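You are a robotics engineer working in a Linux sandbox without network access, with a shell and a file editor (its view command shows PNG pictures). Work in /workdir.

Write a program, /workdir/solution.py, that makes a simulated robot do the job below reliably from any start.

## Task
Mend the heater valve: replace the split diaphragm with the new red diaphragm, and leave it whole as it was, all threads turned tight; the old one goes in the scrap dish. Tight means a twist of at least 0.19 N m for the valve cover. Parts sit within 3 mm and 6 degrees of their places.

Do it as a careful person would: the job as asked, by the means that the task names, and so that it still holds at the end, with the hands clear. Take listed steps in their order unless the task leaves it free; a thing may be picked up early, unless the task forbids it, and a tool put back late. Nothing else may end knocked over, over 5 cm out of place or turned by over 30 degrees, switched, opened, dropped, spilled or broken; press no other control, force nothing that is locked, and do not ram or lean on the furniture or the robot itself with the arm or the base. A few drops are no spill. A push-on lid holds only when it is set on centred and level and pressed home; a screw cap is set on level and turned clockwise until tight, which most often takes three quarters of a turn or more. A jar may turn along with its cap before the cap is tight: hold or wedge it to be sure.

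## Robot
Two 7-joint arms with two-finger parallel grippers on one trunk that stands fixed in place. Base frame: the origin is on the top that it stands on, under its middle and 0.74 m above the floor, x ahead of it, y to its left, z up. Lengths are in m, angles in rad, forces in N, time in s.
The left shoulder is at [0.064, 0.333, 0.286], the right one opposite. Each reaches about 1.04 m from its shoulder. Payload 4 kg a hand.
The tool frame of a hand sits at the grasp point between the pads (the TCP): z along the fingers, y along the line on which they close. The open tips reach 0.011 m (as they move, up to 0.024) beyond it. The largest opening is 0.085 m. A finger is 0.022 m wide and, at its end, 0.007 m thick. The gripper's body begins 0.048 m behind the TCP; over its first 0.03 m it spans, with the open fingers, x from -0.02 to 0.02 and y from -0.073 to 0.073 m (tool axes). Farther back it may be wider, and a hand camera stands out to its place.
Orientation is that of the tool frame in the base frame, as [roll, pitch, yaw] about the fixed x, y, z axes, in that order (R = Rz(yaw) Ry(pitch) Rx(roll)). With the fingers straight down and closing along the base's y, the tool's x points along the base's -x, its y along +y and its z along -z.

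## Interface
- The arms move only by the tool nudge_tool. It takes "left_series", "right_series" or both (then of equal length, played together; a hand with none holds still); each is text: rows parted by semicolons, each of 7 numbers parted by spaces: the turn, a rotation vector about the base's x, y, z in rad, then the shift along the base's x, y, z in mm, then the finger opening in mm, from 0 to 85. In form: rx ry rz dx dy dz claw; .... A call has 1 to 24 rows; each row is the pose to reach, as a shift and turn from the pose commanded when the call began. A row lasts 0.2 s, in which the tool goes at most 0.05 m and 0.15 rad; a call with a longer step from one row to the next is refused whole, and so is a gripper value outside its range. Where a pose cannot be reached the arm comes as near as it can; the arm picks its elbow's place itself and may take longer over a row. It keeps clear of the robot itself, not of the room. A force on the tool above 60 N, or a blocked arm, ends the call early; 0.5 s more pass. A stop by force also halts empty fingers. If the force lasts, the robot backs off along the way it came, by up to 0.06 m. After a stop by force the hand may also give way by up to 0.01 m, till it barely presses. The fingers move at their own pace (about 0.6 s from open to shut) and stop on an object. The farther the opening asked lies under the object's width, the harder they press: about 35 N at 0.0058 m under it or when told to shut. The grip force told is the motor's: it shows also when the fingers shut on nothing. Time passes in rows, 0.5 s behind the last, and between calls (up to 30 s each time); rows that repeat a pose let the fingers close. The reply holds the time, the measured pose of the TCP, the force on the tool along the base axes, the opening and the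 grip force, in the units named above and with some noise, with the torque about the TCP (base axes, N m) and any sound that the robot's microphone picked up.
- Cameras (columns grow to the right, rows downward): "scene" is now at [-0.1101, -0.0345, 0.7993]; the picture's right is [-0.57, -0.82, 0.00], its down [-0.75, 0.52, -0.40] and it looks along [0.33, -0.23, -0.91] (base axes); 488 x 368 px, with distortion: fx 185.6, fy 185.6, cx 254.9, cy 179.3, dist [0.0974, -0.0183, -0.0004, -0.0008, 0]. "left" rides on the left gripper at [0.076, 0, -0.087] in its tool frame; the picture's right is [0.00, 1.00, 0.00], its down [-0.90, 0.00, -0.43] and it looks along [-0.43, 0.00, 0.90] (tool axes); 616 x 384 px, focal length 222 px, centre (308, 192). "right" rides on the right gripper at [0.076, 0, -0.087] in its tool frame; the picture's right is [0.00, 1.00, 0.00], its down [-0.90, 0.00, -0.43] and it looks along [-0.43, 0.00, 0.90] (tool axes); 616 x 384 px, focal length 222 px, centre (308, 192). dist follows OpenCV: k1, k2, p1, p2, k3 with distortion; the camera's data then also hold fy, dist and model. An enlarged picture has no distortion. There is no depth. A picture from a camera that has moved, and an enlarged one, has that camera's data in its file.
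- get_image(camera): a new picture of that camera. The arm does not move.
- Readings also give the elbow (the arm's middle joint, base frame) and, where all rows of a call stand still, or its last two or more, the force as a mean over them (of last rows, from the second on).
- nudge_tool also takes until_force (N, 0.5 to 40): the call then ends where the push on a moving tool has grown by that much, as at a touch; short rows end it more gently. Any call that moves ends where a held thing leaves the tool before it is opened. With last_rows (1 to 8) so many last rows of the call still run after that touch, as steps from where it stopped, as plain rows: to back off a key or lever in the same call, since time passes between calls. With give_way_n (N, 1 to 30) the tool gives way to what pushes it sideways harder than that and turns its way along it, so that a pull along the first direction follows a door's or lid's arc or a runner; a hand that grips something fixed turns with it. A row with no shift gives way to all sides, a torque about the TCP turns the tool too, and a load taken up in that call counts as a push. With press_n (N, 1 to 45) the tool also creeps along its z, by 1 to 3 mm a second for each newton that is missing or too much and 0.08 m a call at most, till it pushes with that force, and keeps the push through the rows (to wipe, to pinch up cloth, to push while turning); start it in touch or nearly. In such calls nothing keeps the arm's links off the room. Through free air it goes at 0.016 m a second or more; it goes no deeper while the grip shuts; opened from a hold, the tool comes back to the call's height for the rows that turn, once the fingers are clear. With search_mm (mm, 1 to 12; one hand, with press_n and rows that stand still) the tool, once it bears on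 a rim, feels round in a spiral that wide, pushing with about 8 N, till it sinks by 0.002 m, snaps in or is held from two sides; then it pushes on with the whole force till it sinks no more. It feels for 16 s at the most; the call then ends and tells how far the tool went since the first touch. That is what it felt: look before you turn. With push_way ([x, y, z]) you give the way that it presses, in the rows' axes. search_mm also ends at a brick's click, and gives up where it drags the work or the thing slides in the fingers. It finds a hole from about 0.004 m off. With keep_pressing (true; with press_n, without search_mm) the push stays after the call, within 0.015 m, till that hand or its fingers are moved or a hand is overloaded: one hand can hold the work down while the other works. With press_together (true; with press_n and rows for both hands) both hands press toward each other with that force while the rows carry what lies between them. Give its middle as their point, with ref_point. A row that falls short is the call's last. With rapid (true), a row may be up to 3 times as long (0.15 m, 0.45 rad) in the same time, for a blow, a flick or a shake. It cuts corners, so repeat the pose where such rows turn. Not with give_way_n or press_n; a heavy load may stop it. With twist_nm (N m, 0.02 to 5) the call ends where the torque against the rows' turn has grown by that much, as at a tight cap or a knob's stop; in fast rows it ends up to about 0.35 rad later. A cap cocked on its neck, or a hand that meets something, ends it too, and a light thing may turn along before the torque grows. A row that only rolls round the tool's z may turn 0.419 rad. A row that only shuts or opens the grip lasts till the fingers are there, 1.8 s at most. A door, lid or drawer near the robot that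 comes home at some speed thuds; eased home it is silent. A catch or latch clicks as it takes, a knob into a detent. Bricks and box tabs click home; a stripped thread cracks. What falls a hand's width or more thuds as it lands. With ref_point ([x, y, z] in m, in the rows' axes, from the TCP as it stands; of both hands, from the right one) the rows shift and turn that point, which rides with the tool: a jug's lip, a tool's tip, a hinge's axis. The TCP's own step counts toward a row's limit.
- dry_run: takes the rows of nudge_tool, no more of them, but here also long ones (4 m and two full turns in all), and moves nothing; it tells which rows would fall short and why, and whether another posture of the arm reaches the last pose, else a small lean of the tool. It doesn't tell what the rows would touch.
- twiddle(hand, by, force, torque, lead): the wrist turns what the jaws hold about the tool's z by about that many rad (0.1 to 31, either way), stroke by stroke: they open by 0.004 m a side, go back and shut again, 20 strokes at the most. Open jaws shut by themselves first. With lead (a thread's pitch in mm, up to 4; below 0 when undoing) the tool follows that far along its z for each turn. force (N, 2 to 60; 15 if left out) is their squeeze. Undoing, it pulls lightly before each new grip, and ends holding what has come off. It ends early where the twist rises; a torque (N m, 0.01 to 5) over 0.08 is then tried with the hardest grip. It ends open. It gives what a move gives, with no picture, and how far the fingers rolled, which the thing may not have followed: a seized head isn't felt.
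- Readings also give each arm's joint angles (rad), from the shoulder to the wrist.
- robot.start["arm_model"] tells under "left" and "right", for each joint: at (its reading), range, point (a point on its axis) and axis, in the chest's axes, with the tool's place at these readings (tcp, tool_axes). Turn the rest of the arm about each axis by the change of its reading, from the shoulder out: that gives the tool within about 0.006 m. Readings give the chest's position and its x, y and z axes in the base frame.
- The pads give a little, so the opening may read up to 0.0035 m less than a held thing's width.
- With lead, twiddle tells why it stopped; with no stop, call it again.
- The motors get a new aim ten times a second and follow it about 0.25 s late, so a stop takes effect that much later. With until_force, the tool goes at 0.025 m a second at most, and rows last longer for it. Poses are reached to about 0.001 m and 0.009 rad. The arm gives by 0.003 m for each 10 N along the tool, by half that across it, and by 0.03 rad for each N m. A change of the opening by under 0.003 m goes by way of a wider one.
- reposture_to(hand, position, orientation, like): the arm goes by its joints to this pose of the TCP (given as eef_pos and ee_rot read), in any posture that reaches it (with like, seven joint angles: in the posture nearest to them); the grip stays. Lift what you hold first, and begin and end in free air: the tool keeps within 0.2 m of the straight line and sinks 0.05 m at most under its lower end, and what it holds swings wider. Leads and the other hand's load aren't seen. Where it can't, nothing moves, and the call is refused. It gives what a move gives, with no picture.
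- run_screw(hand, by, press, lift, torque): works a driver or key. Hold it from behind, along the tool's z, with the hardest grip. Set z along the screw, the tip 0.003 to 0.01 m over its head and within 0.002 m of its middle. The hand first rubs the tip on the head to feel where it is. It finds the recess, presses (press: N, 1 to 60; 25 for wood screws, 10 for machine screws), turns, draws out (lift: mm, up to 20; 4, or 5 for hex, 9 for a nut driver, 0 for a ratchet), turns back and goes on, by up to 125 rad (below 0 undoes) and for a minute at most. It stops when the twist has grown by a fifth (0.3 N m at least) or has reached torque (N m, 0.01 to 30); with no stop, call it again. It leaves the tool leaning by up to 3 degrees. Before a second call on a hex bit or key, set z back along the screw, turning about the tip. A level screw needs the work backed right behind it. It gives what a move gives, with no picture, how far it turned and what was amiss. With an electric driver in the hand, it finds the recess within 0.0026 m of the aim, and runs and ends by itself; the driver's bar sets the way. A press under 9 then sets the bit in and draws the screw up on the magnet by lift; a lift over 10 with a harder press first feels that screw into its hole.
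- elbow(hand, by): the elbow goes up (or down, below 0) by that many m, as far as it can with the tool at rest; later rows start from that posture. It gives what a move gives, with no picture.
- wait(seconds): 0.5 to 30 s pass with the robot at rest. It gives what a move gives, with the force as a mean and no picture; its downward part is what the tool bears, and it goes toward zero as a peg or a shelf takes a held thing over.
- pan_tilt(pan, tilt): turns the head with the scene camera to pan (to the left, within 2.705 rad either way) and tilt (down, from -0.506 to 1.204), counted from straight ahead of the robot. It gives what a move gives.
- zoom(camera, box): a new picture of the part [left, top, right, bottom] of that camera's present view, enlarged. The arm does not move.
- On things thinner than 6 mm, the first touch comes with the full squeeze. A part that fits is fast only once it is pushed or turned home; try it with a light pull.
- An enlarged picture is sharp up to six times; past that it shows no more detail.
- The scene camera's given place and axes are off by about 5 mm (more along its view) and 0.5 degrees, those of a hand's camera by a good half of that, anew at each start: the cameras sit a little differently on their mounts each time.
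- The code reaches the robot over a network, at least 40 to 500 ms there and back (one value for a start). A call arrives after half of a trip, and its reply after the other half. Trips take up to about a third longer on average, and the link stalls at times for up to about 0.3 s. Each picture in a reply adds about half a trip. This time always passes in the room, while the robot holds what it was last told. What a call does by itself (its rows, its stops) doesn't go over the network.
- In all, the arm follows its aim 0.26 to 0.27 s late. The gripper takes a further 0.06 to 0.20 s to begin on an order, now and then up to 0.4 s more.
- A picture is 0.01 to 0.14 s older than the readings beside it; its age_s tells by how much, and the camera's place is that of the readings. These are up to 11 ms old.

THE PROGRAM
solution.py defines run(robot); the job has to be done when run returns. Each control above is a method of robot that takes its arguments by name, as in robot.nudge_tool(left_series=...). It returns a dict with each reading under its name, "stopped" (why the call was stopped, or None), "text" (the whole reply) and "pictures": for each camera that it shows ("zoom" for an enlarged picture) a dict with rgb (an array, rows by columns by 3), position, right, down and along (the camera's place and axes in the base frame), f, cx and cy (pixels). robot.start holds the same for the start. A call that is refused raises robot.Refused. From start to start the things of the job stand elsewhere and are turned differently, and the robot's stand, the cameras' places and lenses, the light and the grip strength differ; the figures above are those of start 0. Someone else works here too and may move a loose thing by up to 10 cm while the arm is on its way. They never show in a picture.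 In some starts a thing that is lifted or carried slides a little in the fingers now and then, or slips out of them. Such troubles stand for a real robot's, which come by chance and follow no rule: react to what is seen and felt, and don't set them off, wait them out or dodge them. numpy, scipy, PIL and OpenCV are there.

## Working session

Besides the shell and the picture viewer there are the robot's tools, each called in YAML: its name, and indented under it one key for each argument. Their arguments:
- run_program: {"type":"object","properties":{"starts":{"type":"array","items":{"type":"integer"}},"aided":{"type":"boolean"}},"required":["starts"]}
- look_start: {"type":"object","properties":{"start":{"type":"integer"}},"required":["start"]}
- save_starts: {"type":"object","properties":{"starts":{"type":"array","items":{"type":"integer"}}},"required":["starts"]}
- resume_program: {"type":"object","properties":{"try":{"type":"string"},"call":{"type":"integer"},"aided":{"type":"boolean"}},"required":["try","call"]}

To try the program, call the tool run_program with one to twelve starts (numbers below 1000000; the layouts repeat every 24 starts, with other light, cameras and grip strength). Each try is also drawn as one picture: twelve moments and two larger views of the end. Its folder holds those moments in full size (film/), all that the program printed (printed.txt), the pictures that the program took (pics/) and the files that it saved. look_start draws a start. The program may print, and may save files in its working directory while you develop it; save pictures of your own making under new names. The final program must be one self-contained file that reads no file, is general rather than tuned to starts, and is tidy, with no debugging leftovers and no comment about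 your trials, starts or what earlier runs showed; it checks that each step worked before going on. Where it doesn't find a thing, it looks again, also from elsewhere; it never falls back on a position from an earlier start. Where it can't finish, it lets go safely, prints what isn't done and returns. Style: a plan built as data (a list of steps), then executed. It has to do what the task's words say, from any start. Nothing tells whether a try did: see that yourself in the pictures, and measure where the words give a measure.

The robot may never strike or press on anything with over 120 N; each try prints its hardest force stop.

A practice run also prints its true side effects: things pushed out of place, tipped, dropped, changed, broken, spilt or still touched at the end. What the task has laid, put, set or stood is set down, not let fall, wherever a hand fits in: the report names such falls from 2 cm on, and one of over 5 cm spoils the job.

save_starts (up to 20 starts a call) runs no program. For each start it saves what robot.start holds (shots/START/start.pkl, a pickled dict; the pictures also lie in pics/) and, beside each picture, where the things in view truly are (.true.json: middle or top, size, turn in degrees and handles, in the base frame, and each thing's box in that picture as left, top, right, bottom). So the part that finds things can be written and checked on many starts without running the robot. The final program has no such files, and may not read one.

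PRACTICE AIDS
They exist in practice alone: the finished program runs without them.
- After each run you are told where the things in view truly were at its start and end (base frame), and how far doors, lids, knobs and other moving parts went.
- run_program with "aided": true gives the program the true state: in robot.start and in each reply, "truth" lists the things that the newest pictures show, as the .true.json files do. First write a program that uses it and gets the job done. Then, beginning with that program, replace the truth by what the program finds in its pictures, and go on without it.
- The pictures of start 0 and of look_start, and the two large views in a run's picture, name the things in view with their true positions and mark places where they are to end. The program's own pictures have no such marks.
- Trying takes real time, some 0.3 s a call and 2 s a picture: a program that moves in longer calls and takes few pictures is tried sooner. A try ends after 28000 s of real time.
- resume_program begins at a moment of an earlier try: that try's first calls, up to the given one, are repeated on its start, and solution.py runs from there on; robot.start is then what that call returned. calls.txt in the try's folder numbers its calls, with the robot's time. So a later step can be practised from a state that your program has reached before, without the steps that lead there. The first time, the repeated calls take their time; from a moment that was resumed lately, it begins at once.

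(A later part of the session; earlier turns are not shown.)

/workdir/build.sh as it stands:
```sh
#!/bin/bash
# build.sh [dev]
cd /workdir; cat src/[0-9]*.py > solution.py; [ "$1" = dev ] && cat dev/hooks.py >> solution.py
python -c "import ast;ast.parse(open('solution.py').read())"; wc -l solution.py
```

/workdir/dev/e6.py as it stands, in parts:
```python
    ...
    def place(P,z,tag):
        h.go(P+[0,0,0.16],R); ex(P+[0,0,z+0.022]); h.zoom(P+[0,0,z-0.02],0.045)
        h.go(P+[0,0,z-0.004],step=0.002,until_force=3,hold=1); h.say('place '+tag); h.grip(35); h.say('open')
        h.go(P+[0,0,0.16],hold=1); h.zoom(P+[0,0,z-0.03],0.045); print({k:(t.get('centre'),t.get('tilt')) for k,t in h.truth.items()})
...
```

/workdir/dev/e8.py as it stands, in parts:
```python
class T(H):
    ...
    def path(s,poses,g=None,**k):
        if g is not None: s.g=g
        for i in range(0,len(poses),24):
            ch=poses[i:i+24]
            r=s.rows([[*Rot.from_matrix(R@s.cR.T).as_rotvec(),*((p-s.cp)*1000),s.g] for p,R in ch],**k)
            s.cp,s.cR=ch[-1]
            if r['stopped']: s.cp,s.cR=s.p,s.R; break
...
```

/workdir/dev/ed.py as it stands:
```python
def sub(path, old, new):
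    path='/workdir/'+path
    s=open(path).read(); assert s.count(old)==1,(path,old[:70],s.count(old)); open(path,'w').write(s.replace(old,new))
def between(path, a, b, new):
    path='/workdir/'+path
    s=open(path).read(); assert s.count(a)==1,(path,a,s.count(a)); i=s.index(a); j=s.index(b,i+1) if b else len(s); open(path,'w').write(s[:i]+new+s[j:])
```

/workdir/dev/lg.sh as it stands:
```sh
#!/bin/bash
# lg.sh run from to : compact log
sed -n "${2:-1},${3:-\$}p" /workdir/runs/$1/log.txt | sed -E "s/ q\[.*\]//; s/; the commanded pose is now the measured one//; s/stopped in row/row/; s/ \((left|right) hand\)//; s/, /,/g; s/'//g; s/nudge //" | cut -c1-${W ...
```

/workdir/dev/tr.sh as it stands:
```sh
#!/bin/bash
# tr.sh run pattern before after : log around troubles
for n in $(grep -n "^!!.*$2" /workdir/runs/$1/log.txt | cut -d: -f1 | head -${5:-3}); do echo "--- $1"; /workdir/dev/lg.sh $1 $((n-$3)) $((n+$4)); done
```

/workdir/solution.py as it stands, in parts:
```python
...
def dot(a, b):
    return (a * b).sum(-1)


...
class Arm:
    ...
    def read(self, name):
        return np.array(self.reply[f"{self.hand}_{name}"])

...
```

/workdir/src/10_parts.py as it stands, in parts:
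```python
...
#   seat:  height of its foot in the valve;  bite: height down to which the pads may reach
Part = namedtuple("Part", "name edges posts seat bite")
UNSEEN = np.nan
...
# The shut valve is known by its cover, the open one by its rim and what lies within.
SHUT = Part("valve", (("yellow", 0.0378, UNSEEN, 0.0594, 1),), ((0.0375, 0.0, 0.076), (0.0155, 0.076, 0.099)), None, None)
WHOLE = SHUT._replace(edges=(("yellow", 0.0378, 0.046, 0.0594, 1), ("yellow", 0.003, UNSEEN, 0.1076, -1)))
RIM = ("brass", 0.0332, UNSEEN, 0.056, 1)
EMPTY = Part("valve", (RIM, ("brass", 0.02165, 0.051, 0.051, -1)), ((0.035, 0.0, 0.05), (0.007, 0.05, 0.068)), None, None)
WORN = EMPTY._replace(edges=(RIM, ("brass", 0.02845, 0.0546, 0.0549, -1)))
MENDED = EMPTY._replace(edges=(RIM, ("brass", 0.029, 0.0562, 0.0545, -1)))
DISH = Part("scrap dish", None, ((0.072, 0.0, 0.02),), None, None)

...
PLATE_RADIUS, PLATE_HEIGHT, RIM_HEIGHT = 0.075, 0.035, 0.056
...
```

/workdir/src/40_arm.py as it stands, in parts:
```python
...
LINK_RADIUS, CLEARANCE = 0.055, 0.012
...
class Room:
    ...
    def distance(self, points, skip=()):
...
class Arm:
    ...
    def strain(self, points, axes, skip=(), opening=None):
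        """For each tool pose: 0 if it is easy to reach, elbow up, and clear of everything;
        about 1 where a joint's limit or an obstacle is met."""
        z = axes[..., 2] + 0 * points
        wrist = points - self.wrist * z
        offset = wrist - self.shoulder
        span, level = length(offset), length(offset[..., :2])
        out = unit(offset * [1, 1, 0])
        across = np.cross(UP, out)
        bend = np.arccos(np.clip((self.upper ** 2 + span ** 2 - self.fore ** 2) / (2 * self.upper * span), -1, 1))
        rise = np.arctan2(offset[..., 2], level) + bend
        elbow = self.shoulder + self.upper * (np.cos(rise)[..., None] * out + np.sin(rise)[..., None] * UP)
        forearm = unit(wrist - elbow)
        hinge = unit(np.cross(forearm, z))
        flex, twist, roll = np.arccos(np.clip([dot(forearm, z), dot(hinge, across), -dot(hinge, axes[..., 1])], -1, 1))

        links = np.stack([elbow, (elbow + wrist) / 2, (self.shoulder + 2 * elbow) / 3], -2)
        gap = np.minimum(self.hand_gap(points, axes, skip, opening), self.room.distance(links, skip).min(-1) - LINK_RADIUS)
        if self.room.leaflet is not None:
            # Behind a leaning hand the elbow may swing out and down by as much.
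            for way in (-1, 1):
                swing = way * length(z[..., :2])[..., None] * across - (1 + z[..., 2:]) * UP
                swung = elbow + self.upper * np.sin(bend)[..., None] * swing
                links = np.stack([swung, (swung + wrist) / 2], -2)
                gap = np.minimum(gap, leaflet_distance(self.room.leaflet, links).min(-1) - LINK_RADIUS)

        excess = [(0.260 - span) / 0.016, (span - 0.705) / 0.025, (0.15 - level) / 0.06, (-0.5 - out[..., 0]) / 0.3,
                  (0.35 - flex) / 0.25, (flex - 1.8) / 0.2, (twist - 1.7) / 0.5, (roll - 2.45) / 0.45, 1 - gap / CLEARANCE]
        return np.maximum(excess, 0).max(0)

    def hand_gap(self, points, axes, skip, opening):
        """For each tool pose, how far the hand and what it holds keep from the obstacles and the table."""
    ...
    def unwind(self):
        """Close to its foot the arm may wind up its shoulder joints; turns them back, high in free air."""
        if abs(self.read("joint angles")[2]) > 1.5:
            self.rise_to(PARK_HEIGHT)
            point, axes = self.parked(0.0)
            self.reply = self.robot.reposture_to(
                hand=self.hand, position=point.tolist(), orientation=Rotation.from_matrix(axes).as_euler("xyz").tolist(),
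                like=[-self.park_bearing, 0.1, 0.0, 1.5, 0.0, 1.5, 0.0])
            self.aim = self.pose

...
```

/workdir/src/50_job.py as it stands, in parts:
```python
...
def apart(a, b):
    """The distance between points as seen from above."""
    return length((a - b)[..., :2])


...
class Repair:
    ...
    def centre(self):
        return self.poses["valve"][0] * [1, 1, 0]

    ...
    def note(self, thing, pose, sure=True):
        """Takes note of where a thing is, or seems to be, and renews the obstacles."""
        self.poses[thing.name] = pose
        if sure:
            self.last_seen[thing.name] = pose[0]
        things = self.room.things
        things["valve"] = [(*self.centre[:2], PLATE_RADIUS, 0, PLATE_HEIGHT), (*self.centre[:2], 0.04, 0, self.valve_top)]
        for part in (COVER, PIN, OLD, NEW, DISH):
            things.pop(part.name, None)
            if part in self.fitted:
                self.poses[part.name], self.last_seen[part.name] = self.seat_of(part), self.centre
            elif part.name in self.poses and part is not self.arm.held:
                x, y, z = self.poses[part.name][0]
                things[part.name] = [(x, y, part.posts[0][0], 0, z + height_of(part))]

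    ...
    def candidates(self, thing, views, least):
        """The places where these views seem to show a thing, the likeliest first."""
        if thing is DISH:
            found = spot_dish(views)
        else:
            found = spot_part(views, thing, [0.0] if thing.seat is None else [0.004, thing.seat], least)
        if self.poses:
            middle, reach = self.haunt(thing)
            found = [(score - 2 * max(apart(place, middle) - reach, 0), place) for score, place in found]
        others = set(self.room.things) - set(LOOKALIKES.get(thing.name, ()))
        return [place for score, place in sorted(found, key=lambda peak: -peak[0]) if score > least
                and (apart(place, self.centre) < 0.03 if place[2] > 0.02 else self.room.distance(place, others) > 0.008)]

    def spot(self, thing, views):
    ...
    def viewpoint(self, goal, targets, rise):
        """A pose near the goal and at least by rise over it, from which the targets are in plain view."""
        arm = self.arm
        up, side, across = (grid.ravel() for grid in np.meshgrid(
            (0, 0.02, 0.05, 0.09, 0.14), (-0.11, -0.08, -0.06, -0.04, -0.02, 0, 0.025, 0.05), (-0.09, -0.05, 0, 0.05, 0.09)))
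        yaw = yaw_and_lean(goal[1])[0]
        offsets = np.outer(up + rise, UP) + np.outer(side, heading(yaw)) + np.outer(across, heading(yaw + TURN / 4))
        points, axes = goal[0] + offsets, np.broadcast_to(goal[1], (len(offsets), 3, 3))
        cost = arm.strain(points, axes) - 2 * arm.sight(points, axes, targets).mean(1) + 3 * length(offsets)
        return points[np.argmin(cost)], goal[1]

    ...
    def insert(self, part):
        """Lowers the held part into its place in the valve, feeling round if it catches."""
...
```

```bash
cd /workdir && for r in 024_start64 026_start69 027_start63; do W=175 dev/tr.sh $r "does not go in" 13 0 1; done; grep -l "does not go in" runs/0[23]*/log.txt
```

```text
--- 024_start64
    fit valve  q0.65 at[352.3,-250.6,0.0] tilt0.0 err[0.3,-0.6,0.0] T0 
  150 r x3  t287.7 p[352.0,-249.5,151.6] y38 l0.2 F[0.6,0.0,0.1] M[0.0,0.0,-0.02] foot[351.9,-249.7,105.2] w0.0061 g33.4 
  151 r x1  t288.5 p[352.7,-251.1,154.4] y37 l-0.3 F[-0.5,-0.2,0.1] M[0.0,0.04,-0.01] foot[352.8,-250.8,108.0] w0.0061 g33.6 
  152 zoom right
    fit push pin hand q0.98 at[354.4,-251.5,108.8] tilt1.2 err[1.4,-0.5,-0.2] T1 inhand[0.9,1.5,45.6] a-1.5
  153 r x9 {until_force: 4} t291.2 p[350.7,-251.6,119.0] y37 l-1.8 F[-0.1,-0.2,0.4] M[0.01,0.03,-0.02] foot[353.4,-251.4,73.4] w0.0061 g33.3 
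  154 r x1  t292.0 p[349.3,-251.7,119.0] y37 l-1.9 F[0.1,-0.5,-0.6] M[0.01,0.0,0.04] foot[352.1,-251.4,73.5] w0.0061 g33.3 
  155 r x1  t292.8 p[349.6,-250.6,118.9] y37 l-1.9 F[0.0,-0.2,0.0] M[0.0,0.02,0.01] foot[352.4,-250.3,73.4] w0.0061 g33.0 
  156 r x24 {until_force: 3} t297.6 p[349.2,-250.4,101.4] y37 l-1.8 F[-0.1,0.0,-0.3] M[0.01,0.04,0.04] foot[351.9,-250.2,55.8] w0.0061 g33.3 STOP row 21: the force on the tool
    lower 0.045 -> 0.055849286848162996 0.0s
  157 r x11 {until_force: 5} t298.9 p[349.2,-250.6,101.4] y37 l-1.8 F[0.1,-0.3,-0.9] M[0.0,0.01,0.0] foot[351.9,-250.4,55.8] w0.0061 g33.4 STOP row 3: the force on the tool ch
    lower 0.045 -> 0.055849286848162996 0.0s
  158 r x4 {press_n: 6,search_mm: 3,push_way: [0,0,-1]} t315.9 p[348.0,-250.9,100.7] y39 l-3.0 F[1.2,-1.0,4.9] M[-0.09,-0.02,-0.02] foot[351.7,-250.2,55.2] w0.0061 g33.4 
!! Trouble(the push pin does not go in) [fit_in,insert]
--- 026_start69
  212 r x3  t399.9 p[284.7,-366.6,151.4] y-0 l9.6 F[0.1,0.3,0.1] M[-0.01,-0.01,0.0] foot[283.1,-366.5,103.4] w0.0057 g18.2 
  213 r x1  t400.8 p[281.3,-368.1,153.1] y-0 l9.9 F[0.2,0.7,0.0] M[0.01,-0.01,-0.03] foot[279.4,-368.3,105.1] w0.0057 g18.0 
  214 zoom right
    fit push pin hand q1.00 at[277.9,-368.1,106.0] tilt3.6 err[1.9,-0.1,0.0] T1 inhand[4.7,-0.2,47.0] a6.2
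  215 r x9 {until_force: 4} t403.6 p[281.6,-368.5,119.5] y-0 l6.5 F[0.4,-0.7,0.2] M[0.0,-0.01,0.02] foot[280.9,-368.5,72.3] w0.0057 g18.5 
  216 r x1  t404.5 p[281.8,-367.0,119.7] y-0 l6.5 F[-0.3,-0.2,0.0] M[-0.01,-0.04,0.02] foot[281.1,-367.0,72.5] w0.0057 g18.4 
  217 r x1  t405.4 p[281.7,-368.6,119.3] y-0 l6.5 F[-0.3,-0.6,0.2] M[0.01,0.0,0.0] foot[281.0,-368.6,72.1] w0.0057 g18.3 
  218 r x1  t406.2 p[280.9,-367.6,120.5] y-0 l6.5 F[-0.3,0.3,-0.5] M[0.03,0.0,-0.01] foot[280.2,-367.6,73.3] w0.0057 g19.0 
  219 r x24 {until_force: 3} t408.5 p[280.8,-367.3,113.1] y-0 l6.5 F[-1.5,-0.7,-0.2] M[0.01,-0.03,-0.01] foot[280.1,-367.3,65.9] w0.0057 g18.3 STOP row 8: the force on the too
    lower 0.045 -> 0.0659158924914762 0.0s
  220 r x21 {until_force: 5} t410.0 p[281.3,-367.7,112.2] y-0 l6.3 F[-0.6,0.0,0.9] M[0.0,0.0,0.0] foot[280.8,-367.6,65.0] w0.0057 g18.5 STOP row 4: the force on the tool chang
    lower 0.045 -> 0.06501351120540094 0.0s
  221 r x4 {search_mm: 3,press_n: 6,push_way: [0,0,-1]} t414.5 p[281.0,-367.7,102.2] y-0 l5.5 F[0.7,0.8,0.1] M[0.01,0.0,0.01] foot[281.1,-367.4,55.0] w0.0057 g18.3 STOP row 4:
!! Trouble(the push pin does not go in) [fit_in,insert]
--- 027_start63
  192 zoom right
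    fit valve  q0.68 at[353.5,-224.6,0.0] tilt0.0 err[0.5,1.4,0.0] T0 
    spot valve -> [354.0,-226.0,0.0] 0.1s
    fit valve  q0.68 at[353.5,-224.6,0.0] tilt0.0 err[0.5,1.4,0.0] T0 
  193 r x3  t364.4 p[353.1,-223.9,152.6] y37 l-0.2 F[-0.6,-0.5,-1.2] M[-0.03,0.05,0.0] foot[353.2,-223.8,106.2] w0.0062 g25.2 
  194 zoom right
    fit push pin hand q0.89 at[353.1,-223.4,106.6] tilt1.7 err[1.1,1.6,-0.4] T1 inhand[0.2,-0.3,46.0] a-1.8
  195 r x9 {until_force: 4} t367.0 p[352.0,-225.7,117.9] y37 l-1.9 F[-0.2,0.1,0.1] M[0.0,-0.01,0.02] foot[353.2,-224.4,72.0] w0.0062 g25.4 
  196 r x24 {until_force: 3} t371.0 p[352.2,-225.4,103.4] y37 l-1.9 F[0.8,0.3,0.7] M[0.01,0.03,-0.03] foot[353.4,-224.1,57.5] w0.0062 g25.4 STOP row 17: the force on the tool 
    lower 0.045 -> 0.05746007154022365 0.0s
  197 r x13 {until_force: 5} t372.4 p[352.2,-225.4,103.3] y37 l-2.1 F[-0.6,0.8,-0.2] M[-0.02,0.03,0.02] foot[353.5,-224.0,57.4] w0.0062 g25.2 STOP row 4: the force on the tool
    lower 0.045 -> 0.0573655702158082 0.0s
  198 r x4 {search_mm: 3,press_n: 6,push_way: [0,0,-1]} t379.6 p[355.8,-225.8,102.9] y38 l-1.5 F[-0.2,-0.1,1.0] M[0.04,0.08,0.0] foot[356.4,-224.4,57.0] w0.0062 g25.7 STOP row
!! Trouble(the push pin does not go in) [fit_in,insert]
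runs/024_start64/log.txt
runs/026_start69/log.txt
runs/027_start63/log.txt
```

```bash
cd /workdir && cat src/20_vision.py
```

```text
# ---------------------------------------------------------------- seeing

CELL = 0.004
GRID = np.stack(np.meshgrid(np.arange(-0.25, 0.9, CELL), np.arange(-0.85, 0.85, CELL), [0.0],
                            indexing="ij"), -1)[:, :, 0]
ROUND = heading(np.linspace(0, TURN, 96, endpoint=False))
EDGE_NOISE = 0.0004
TABLE_HUE, STEEL_HUE = (-0.245, -0.155), (0.0, 0.0)


def above(value, limit, softness):
    return np.clip(0.5 + (value - limit) / (2 * softness), 0, 1)


def hues_of(rgb):
    """The hue of each pixel, as the logarithms of red and of blue over green, and its brightness."""
    smooth = cv2.GaussianBlur(rgb, (0, 0), 0.8) + 4
    return np.log(smooth[..., 0] / smooth[..., 1]), np.log(smooth[..., 2] / smooth[..., 1]), smooth.max(-1)


def white_balance(views, hue):
    """The gains of red, green and blue that bring the surface of about this hue to just that hue."""
    red, blue, light = hues_of(np.vstack([view.rgb for view in views]))
    red, blue = red - hue[0], blue - hue[1]
    chosen = (np.abs(red + blue) < 0.18) & (np.abs(red - blue) < 0.5) & (light > 40) & (light < 235)
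    return np.exp([-np.median(red[chosen]), 0, -np.median(blue[chosen])]) if chosen.sum() > 2000 else np.ones(3)


def shades_of(rgb):
    """How far each pixel belongs to each kind of surface, from 0 to 1."""
    red, blue, light = hues_of(rgb)
    lit, dark = above(light, 22, 6), np.clip(0.4 * np.percentile(light, 70), 18, 60)
    green = lit * above(-red - blue, 0.2, 0.06) * above(-red, 0.07, 0.04)
    warm = lit * above(red - blue, 0.65, 0.15) * above(red, 0.03, 0.06)
    teal = above(blue - red, 0.42, 0.1)
    grey = (1 - green) * (1 - warm)
    reddish = above(red, 0.62, 0.15)
    return {"green": green, "table": green * (1 - teal), "mat": green * teal, "warm": warm, "grey": grey,
            "red": warm * reddish, "brass": warm * (1 - reddish), "light": np.log(light),
            "yellow": above(light, 14, 4) * above(-blue, 0.42, 0.14) * (1 - reddish),
            "white": (1 - warm) * above(red, -0.07, 0.035) * above(light, 60, 12),
            "black": (1 - green) * above(np.log(dark), np.log(light), 0.25)}


def sample(image, pixels):
    flat = pixels.reshape(-1, 2) - 0.5
    return ndimage.map_coordinates(image, flat.T[::-1], order=1, mode="nearest").reshape(pixels.shape[:-1])


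def shifted(pose, motion):
    """The pose, shifted by the first three numbers and turned by the last three, in its own axes."""
    return compose(pose, (motion[:3], turn_by(motion[3:])))


class View:
    """A picture with its camera.  The gains take out the camera's colour cast, and the mount tells
    how it truly sits, as a small motion."""

    def __init__(self, picture, gains, mount, screens):
        self.rgb = (picture["rgb"] * gains).astype(np.float32)
        self.shades = shades_of(self.rgb)
        self.told = (np.array(picture["position"]),
                     np.array([picture["right"], picture["down"], picture["along"]]).T)
        self.focal, self.centre = picture["f"], np.array([picture["cx"], picture["cy"]])
        self.mount, self.screens = mount, screens

    @property
    def camera(self):
        return shifted(self.told, self.mount)

    def project(self, points, mount=None):
        """Pixels of points, and the size of a pixel there."""
        place, axes = self.camera if mount is None else shifted(self.told, mount)
        local = (points - place) @ axes
        size = np.maximum(local[..., 2], 1e-6) / self.focal
        return self.centre + local[..., :2] / size[..., None], size

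    def sees(self, points, screens=None):
        pixels = self.project(points)[0]
        inside = ((pixels > 3) & (pixels < np.array(self.rgb.shape[1::-1]) - 3)).all(-1)
        inside[inside] = ~hidden(self.camera[0], points[inside], {**self.screens, **(screens or {})})
        return inside

    def shade_at(self, shade, points):
        """The shade at the points, zero where they are not seen, and where they are seen."""
        seen = self.sees(points)
        values = np.zeros(seen.shape, np.float32)
        values[seen] = sample(self.shades[shade], self.project(points[seen])[0])
        return values, seen.astype(np.float32)

    def outline(self, part, pose, reach):
        """Looks for the part's edges within reach of where this pose puts them."""
        eye = (self.camera[0] - pose[0]) @ pose[1]
        local, outward, shades = [], [], []
        for shade, radius, near, far, sign in part.edges:
            height = np.where(ROUND @ eye > radius, near, far)
            chosen = np.isfinite(height) & (np.arange(len(ROUND)) % (1 if radius > 0.01 else 4) == 0)
            local.append((radius * ROUND + height[:, None] * UP)[chosen])
            outward.append(sign * ROUND[chosen])
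            shades += [shade] * chosen.sum()
        local, outward = np.vstack(local), np.vstack(outward)
        seen = self.sees(pose[0] + local @ pose[1].T, {part.name: (pose, boxes_of(part.posts[-1:]))})
        local, outward, shades = local[seen], outward[seen], np.array(shades)[seen]
        if not seen.any():
            return Outline(local, outward[:, :2], outward[:, :2], 0)

        pixels, size = self.project(pose[0] + local @ pose[1].T)
        along, out = (self.project(pose[0] + (local + 1e-5 * way) @ pose[1].T)[0] - pixels
                      for way in (np.cross(UP, outward), outward))
        normals = unit(along[:, ::-1] * [1, -1])
        normals *= np.sign(dot(normals, out))[:, None]
        span, band = int(reach / size.mean()) + 2, int(np.clip(0.0008 / size.mean(), 2, 5))
        steps = np.arange(-span - 2 * band, span + 2 * band + 1.0)
        lines = pixels[:, None] + steps[:, None] * normals[:, None]
        values = sum(sample(self.shades[shade], lines) * (shades == shade)[:, None] for shade in set(shades))
        mean = ndimage.uniform_filter1d(values, 2 * band - 1)
        middle = np.arange(2 * band, len(steps) - 2 * band)
        fall = mean[:, middle - band] - mean[:, middle + band]
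        best = middle[np.argmax(fall - 0.2 * np.abs(steps[middle]) / span, 1)]
        rows = np.arange(len(best))
        found = fall[rows, best - middle[0]] > 0.5

        # The edge lies where the colour is half way from the inner one to the outer one.
        close = lines[rows[:, None], best[:, None] + np.arange(-2 * band, 2 * band + 1)]
        colours = np.stack([sample(self.rgb[..., k], close) for k in range(3)], -1)
        inner, outer = colours[:, :band].mean(1), colours[:, -band:].mean(1)
        contrast = (inner - outer)[:, None]
        share = dot(colours[:, band:-band] - outer[:, None], contrast) / (dot(contrast, contrast) + 1)
        offsets = steps[best] - band - 0.5 + np.clip(share, 0, 1).sum(1)
        places = pixels + offsets[:, None] * normals
        return Outline(local[found], places[found], normals[found], len(found))

    def misfit(self, outline, pose, mount=None):
        """How far, in m, the edges found lie from where this pose puts them."""
        pixels, size = self.project(pose[0] + outline.local @ pose[1].T, mount)
        return dot(pixels - outline.pixels, outline.normals) * size


# Edge points found: on the part, in the picture, their normals, and how many points were in sight.
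Outline = namedtuple("Outline", "local pixels normals sought")


def solve(errors, first):
    """Finds the numbers, each expected near zero within one, that leave the least errors."""
    def residuals(numbers):
        scaled = errors(numbers) / EDGE_NOISE
        return np.concatenate([np.sign(scaled) * np.sqrt(np.log1p(scaled ** 2)), numbers])
    return least_squares(residuals, first, max_nfev=25).x


def agreement(part, view, pose):
    """The share of the part's edges that the picture shows where this pose puts it."""
    outline = view.outline(part, pose, 0.001)
    return (np.abs(view.misfit(outline, pose)) < 0.0007).sum() / max(outline.sought, 20)


def fit(part, views, frame, slack, within=None, reaches=(0.007, 0.004, 0.002, 0.001)):
    """Fits the part to its edges by moving a frame, in which it lies, by about slack (six numbers).
    Gives its pose and how well the pictures agree with that."""
    def pose_at(numbers):
        moved = shifted(frame, numbers * slack)
        return moved if within is None else compose(moved, within)

    numbers = np.zeros(6)
    for reach in reaches:
        outlines = [view.outline(part, pose_at(numbers), reach) for view in views]
        numbers = solve(lambda x: np.concatenate([view.misfit(outline, pose_at(x))
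                                                  for view, outline in zip(views, outlines)]), numbers)
    pose = pose_at(numbers)
    return pose, min(agreement(part, view, pose) for view in views)


def flats_of(view, top):
    """The yaw of the narrowest grip on the cover's eight-sided boss, which lies midway between the
    directions of the edges that are seen round its top."""
    ticks = np.arange(-0.02, 0.02, 0.00025)
    offsets = np.stack(np.meshgrid(ticks, ticks, [0.0], indexing="ij"), -1)[:, :, 0]
    light = sample(view.shades["light"], view.project(top + offsets)[0])
    across, along = (ndimage.gaussian_filter(light, 1.5, order) for order in ((1, 0), (0, 1)))
    slope = across + 1j * along
    outward = np.cos(np.angle(slope) - np.arctan2(offsets[..., 1], offsets[..., 0])) ** 2 > 0.8
    chosen = outward & (np.abs(length(offsets) - 0.016) < 0.0022) & view.sees(top + offsets)
    return float(np.angle(-(np.abs(slope) * np.exp(8j * np.angle(slope)))[chosen].sum()) / 8)


def calibrate(views, valve):
    """Finds how the camera sits on the hand, from views of the whole valve standing still."""
    slack = np.array([0.003] * 3 + [0.006] * 3 + [0.02] * 2)
    poses = [fit(WHOLE, [view], fit(SHUT, [view], valve, FREE)[0], FREE, reaches=(0.002, 0.001))[0] for view in views]
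    outlines = [view.outline(WHOLE, pose, 0.001) for view, pose in zip(views, poses)]

    def pose_at(numbers):
        return valve[0] + np.append(numbers[6:] * slack[6:], 0), valve[1]

    def errors(numbers):
        return np.concatenate([view.misfit(outline, pose_at(numbers), numbers[:6] * slack[:6])
                               for view, outline in zip(views, outlines)])

    rough = least_squares(lambda x: np.append(errors(x) / EDGE_NOISE, x), np.zeros(8), loss="soft_l1").x
    numbers = solve(errors, rough)
    return numbers[:6] * slack[:6], pose_at(numbers), float(np.median(np.abs(errors(numbers))))


SLIDING = np.array([0.02, 0.02, 0.0, 0.0, 0.0, 0.0])
FREE = np.array([0.02, 0.02, 0.01, 0.0, 0.0, 0.0])
TUMBLING = np.array([0.02, 0.02, 0.01, 0.2, 0.2, 0.0])
SLIPPING = np.array([0.004, 0.0005, 0.004, 0.0, 0.06, 0.0])


def matches(views, shade, height, patterns):
    """For each place on the table, how well the shade at this height fits the best of the patterns,
    in the mean of the views that show it.  A pattern is a list of (mask, weight)."""
    maps = [view.shade_at(shade, GRID + height * UP) for view in views]
    best = 0
    for pattern in patterns:
        total = count = 0
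        for values, seen in maps:
            score, shown = 0, True
            for mask, weight in pattern:
                kernel = (mask / mask.sum()).astype(np.float32)
                amount, share = (cv2.filter2D(layer, -1, kernel, borderType=cv2.BORDER_CONSTANT) for layer in (values, seen))
                score = score + weight * amount / np.maximum(share, 0.01)
                shown = shown & (share > 0.5)
            total, count = total + shown * score, count + shown
        best = np.maximum(best, total / np.maximum(count, 1))
    return best


PATCH = np.stack(np.meshgrid(*[np.arange(-24, 25) * CELL] * 2, indexing="ij"), -1)


def peaks(score, least):
    """The places where the score peaks above this value, as (score, place)."""
    tops = (score == ndimage.maximum_filter(score, 11)) & (score > least)
    return list(zip(score[tops], GRID[tops]))


def spot_part(views, part, feet, least):
    """Likely places of the part's foot, at any of these heights, as (score, place)."""
    distance, (shade, radius, _, top, _) = length(PATCH), part.edges[0]
    around = (distance > radius + 0.005) & (distance < radius + 0.015)
    pattern = [(distance < radius - 0.002, 1.0), (around, -1.0)]
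    if RIM in part.edges:
        pattern = [(np.abs(distance - 0.031) < 0.003, 1.2), (distance < 0.017, -0.8), (around, -0.5)]
    return [(score, place + foot * UP) for foot in feet
            for score, place in peaks(matches(views, shade, foot + top - 0.002, [pattern]), least)]


def spot_dish(views):
    """Likely places of the dish: a grey square with the table all round."""
    sides = [np.abs(PATCH @ turn_by(yaw * UP)[:2, :2]).max(-1) - DISH_SIDE / 2
             for yaw in np.arange(0, TURN / 4, TURN / 32)]
    patterns = [[(side < -0.002, 1.0), ((side > 0.004) & (side < 0.016), -1.0)] for side in sides]
    return peaks(matches(views, "grey", 0.015, patterns), 0.55)


def climb(scores, guesses, moves, steps, kept):
    """Improves the best guesses by moves of these sizes in turn; gives the very best, and its score."""
    for step in steps:
        guesses = np.unique(guesses.round(6), axis=0)
        guesses = (guesses[np.argsort(-scores(guesses))[:kept], None] + step * moves).reshape(-1, moves.shape[1])
    final = scores(guesses)
    return guesses[np.argmax(final)], final.max()


def overlap(shade, view, place, cell):
    """Gives a function that tells how well solids cover the shade that the view shows round the place,
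    from 0 to 1.  A solid is given by the corner points of each of its posts."""
    ticks = np.arange(-0.06, 0.06, cell)
    right, down, _ = view.camera[1].T
    values, seen = view.shade_at(shade, place + ticks[:, None, None] * down + ticks[:, None] * right)
    pixel, size = view.project(place)

    def scores(solids):
        corners = np.clip(((view.project(solids)[0] - pixel) * size - ticks[0]) / cell, -500, 500)
        drawn = np.zeros((len(solids), *seen.shape), np.uint8)
        for canvas, posts in zip(drawn, (16 * corners).astype(np.int32)):
            for post in posts:
                cv2.fillConvexPoly(canvas, cv2.convexHull(post), 1, shift=4)
        both, covered = (drawn.reshape(len(solids), -1) @ layer.ravel() for layer in (values, seen))
        return both / (covered + values.sum() - both + 1)

    return scores


def fit_solid(part, views, place):
    """Finds, by its silhouettes, a part that may lie any way up near the place.  It is likelier to rest
    on a surface that is seen round it, and upright.  Gives its pose and a score up to 1."""
    middle = height_of(part) / 3 * UP
    rings = np.array([np.vstack([radius * ROUND[::6] + z * UP for z in ends]) for radius, *ends in part.posts]) - middle
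    moves = np.vstack([np.zeros(6), np.eye(6), -np.eye(6)]) * [1, 1, 1, 40, 40, 40]
    mat = np.mean([view.shade_at("mat", place * [1, 1, 0] + 0.04 * ROUND)[0] for view in views])
    floors = [height for height, near in zip(SURFACES.values(), (mat < 0.6, mat > 0.15)) if near]

    def improve(starts, cell, steps):
        """Climbs from each start, which is a place for the middle and an axis; gives the best first."""
        tests = [overlap(part.edges[0][0], view, starts[0][:3], cell) for view in views]

        def scores(guesses):
            solids = guesses[:, None, None, :3] + np.einsum("nij,pkj->npki", tipped_to(guesses[:, 3:]), rings)
            afloat = np.abs(solids[..., 2].min((1, 2))[:, None] - floors).min(1)
            return (np.mean([test(solids) for test in tests], 0)
                    - 10 * np.clip(afloat - 0.001, 0, 0.01) + 0.015 * (unit(guesses[:, 3:])[:, 2] > 0.97))

        return sorted((climb(scores, start[None], moves, steps, 1) for start in starts), key=lambda end: -end[1])

    axes = [UP, -UP] + [np.sin(tilt) * heading(yaw) + np.cos(tilt) * UP
                        for tilt in (0.9, 1.8, 2.6) for yaw in np.arange(0, TURN - 0.3, 0.75 / np.sin(tilt))]
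    rough = improve([np.append(place + middle, axis) for axis in axes], 0.002, np.repeat([0.006, 0.003], 5))
    best, score = improve([guess for guess, _ in rough[:10]], 0.001, np.repeat([0.0015, 0.0007], 7))[0]
    axes = tipped_to(best[3:])
    return (best[:3] - axes @ middle, axes), score


def find_leaflet(views):
    """Finds the leaflet by its drawings, its paper and the table before it; None if none is seen."""
    def on_face(places):
        return np.insert(places, 1, 0, axis=-1) @ FACE.T

    drawn = on_face((LEAFLET_DRAWINGS[:, None, :2] + LEAFLET_DRAWINGS[:, None, 2:] * ROUND[::16, :2]).reshape(-1, 2))
    edge = np.linspace(-0.2, 0.2, 11)[:, None] * [1, 0, 0]
    samples = [("warm", drawn), ("grey", on_face(LEAFLET_BLANKS)), ("green", edge - [0, 0.012, 0]),
               ("grey", edge + on_face(np.array([0, 0.012])))]

    def scores(places):
        axes = turn_by(places[:, 2:] * UP)
        total = 1
        for shade, local in samples:
            points = places[:, None] * [1, 1, 0] + np.einsum("nij,kj->nki", axes, local)
            hits = sights = 0
            for view in views:
                before = dot(view.camera[0] - points[:, 0], axes @ FACE[:, 1]) < 0
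                values, seen = view.shade_at(shade, points)
                hits, sights = hits + before * values.sum(1), sights + before * seen.sum(1)
            total = total * hits / (sights + 0.15 * len(local))
        return total

    guesses = [np.zeros((1, 3))]
    yaws = np.linspace(0, TURN, 60, endpoint=False)
    for view in views:
        _, _, stats, centres = cv2.connectedComponentsWithStats((view.shades["warm"] > 0.5).astype(np.uint8))
        place, axes = view.camera
        for index in 1 + np.argsort(-stats[1:, cv2.CC_STAT_AREA])[:6]:
            ray = axes @ np.append((centres[index] - view.centre) / view.focal, 1)
            for drawing in on_face(LEAFLET_DRAWINGS[:, :2]):
                point = place + ray * (drawing[2] - place[2]) / min(ray[2], -0.05)
                guesses.append((point - turn_by(yaws[:, None] * UP) @ drawing) * [1, 1, 0] + yaws[:, None] * UP)
    moves = np.stack(np.meshgrid(*[[-1, 0, 1]] * 3), -1).reshape(-1, 3) * [1, 1, 5]
    best, score = climb(scores, np.vstack(guesses), moves, (0.012, 0.008, 0.004, 0.002), 40)
    return (best * [1, 1, 0], turn_by(best[2] * UP)) if score > 0.35 else None
```

```bash
cd /workdir && ./build.sh && awk 'length>120{print FILENAME": "FNR": "length}' solution.py; python -m pyflakes solution.py 2>&1 | head; python - <<'EOF'
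import re,ast
s=open('/workdir/solution.py').read()
t=ast.parse(s)
names=set()
for n in ast.walk(t):
    if isinstance(n,(ast.FunctionDef,ast.ClassDef)): names.add(n.name)
    if isinstance(n,ast.Name) and isinstance(n.ctx,ast.Store): names.add(n.id)
    if isinstance(n,ast.Attribute) and isinstance(n.ctx,ast.Store): names.add(n.attr)
    if isinstance(n,ast.arg): names.add(n.arg)
print([n for n in names if len(re.findall(r'\b'+n+r'\b',s))<2])
EOF
```

```text
1668 solution.py
solution.py: 109: 122
solution.py: 112: 122
solution.py: 400: 125
solution.py: 722: 123
solution.py: 732: 123
solution.py: 798: 121
solution.py: 987: 122
solution.py: 1038: 121
solution.py: 1076: 125
python3.13: No module named pyflakes
['run']
```

```bash
cd /workdir && python - <<'EOF'
import sys; sys.path.insert(0,'dev')
from ed import *
P,V,A,J='src/10_parts.py','src/20_vision.py','src/40_arm.py','src/50_job.py'
sub(P,'''SHUT = Part("valve", (("yellow", 0.0378, UNSEEN, 0.0594, 1),), ((0.0375, 0.0, 0.076), (0.0155, 0.076, 0.099)), None, None)''',
'''SHUT = Part("valve", (("yellow", 0.0378, UNSEEN, 0.0594, 1),), ((0.0375, 0.0, 0.076), (0.0155, 0.076, 0.099)))''')
sub(P,'''((0.035, 0.0, 0.05), (0.007, 0.05, 0.068)), None, None)''','''((0.035, 0.0, 0.05), (0.007, 0.05, 0.068)))''')
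sub(P,'''((0.072, 0.0, 0.02),), None, None)''','''((0.072, 0.0, 0.02),))''')
sub(P,'''Part = namedtuple("Part", "name edges posts seat bite")''','''Part = namedtuple("Part", "name edges posts seat bite", defaults=(None, None))''')
sub(V,'''                amount, share = (cv2.filter2D(layer, -1, kernel, borderType=cv2.BORDER_CONSTANT) for layer in (values, seen))
''','''                amount, share = (cv2.filter2D(layer, -1, kernel, borderType=cv2.BORDER_CONSTANT)
                                 for layer in (values, seen))
''')
sub(A,'''        flex, twist, roll = np.arccos(np.clip([dot(forearm, z), dot(hinge, across), -dot(hinge, axes[..., 1])], -1, 1))

        links = np.stack([elbow, (elbow + wrist) / 2, (self.shoulder + 2 * elbow) / 3], -2)
        gap = np.minimum(self.hand_gap(points, axes, skip, opening), self.room.distance(links, skip).min(-1) - LINK_RADIUS)
''','''        flex, twist, roll = np.arccos(np.clip([dot(forearm, z), dot(hinge, across), -dot(hinge, axes[..., 1])], -1, 1))

        links = np.stack([elbow, (elbow + wrist) / 2, (self.shoulder + 2 * elbow) / 3], -2)
        gap = np.minimum(self.hand_gap(points, axes, skip, opening),
                         self.room.distance(links, skip).min(-1) - LINK_RADIUS)
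''')
sub(A,'''        excess = [(0.260 - span) / 0.016, (span - 0.705) / 0.025, (0.15 - level) / 0.06, (-0.5 - out[..., 0]) / 0.3,
                  (0.35 - flex) / 0.25, (flex - 1.8) / 0.2, (twist - 1.7) / 0.5, (roll - 2.45) / 0.45, 1 - gap / CLEARANCE]
''','''        excess = [(0.260 - span) / 0.016, (span - 0.705) / 0.025, (0.15 - level) / 0.06, (-0.5 - out[..., 0]) / 0.3,
                  (0.35 - flex) / 0.25, (flex - 1.8) / 0.2, (twist - 1.7) / 0.5, (roll - 2.45) / 0.45,
                  1 - gap / CLEARANCE]
''')
sub(A,'''            self.reply = self.robot.reposture_to(
                hand=self.hand, position=point.tolist(), orientation=Rotation.from_matrix(axes).as_euler("xyz").tolist(),
                like=[-self.park_bearing, 0.1, 0.0, 1.5, 0.0, 1.5, 0.0])
''','''            self.reply = self.robot.reposture_to(hand=self.hand, position=point.tolist(),
                                                 orientation=Rotation.from_matrix(axes).as_euler("xyz").tolist(),
                                                 like=[-self.park_bearing, 0.1, 0.0, 1.5, 0.0, 1.5, 0.0])
''')
sub(J,'''        things["valve"] = [(*self.centre[:2], PLATE_RADIUS, 0, PLATE_HEIGHT), (*self.centre[:2], 0.04, 0, self.valve_top)]
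''','''        things["valve"] = [(*self.centre[:2], PLATE_RADIUS, 0, PLATE_HEIGHT),
                           (*self.centre[:2], 0.04, 0, self.valve_top)]
''')
sub(J,'''        return [place for score, place in sorted(found, key=lambda peak: -peak[0]) if score > least
                and (apart(place, self.centre) < 0.03 if place[2] > 0.02 else self.room.distance(place, others) > 0.008)]
''','''        places = [place for score, place in sorted(found, key=lambda peak: -peak[0]) if score > least]
        return [place for place in places
                if (apart(place, self.centre) < 0.03 if place[2] > 0.02 else self.room.distance(place, others) > 0.008)]
''')
sub(J,'''            (0, 0.02, 0.05, 0.09, 0.14), (-0.11, -0.08, -0.06, -0.04, -0.02, 0, 0.025, 0.05), (-0.09, -0.05, 0, 0.05, 0.09)))
''','''            (0, 0.02, 0.05, 0.09, 0.14), (-0.11, -0.08, -0.06, -0.04, -0.02, 0, 0.025, 0.05),
            (-0.09, -0.05, 0, 0.05, 0.09)))
''')
EOF
./build.sh; awk 'length>120{print FILENAME": "FNR": "length}' solution.py; ./build.sh dev
```

```text
1674 solution.py
1743 solution.py
```

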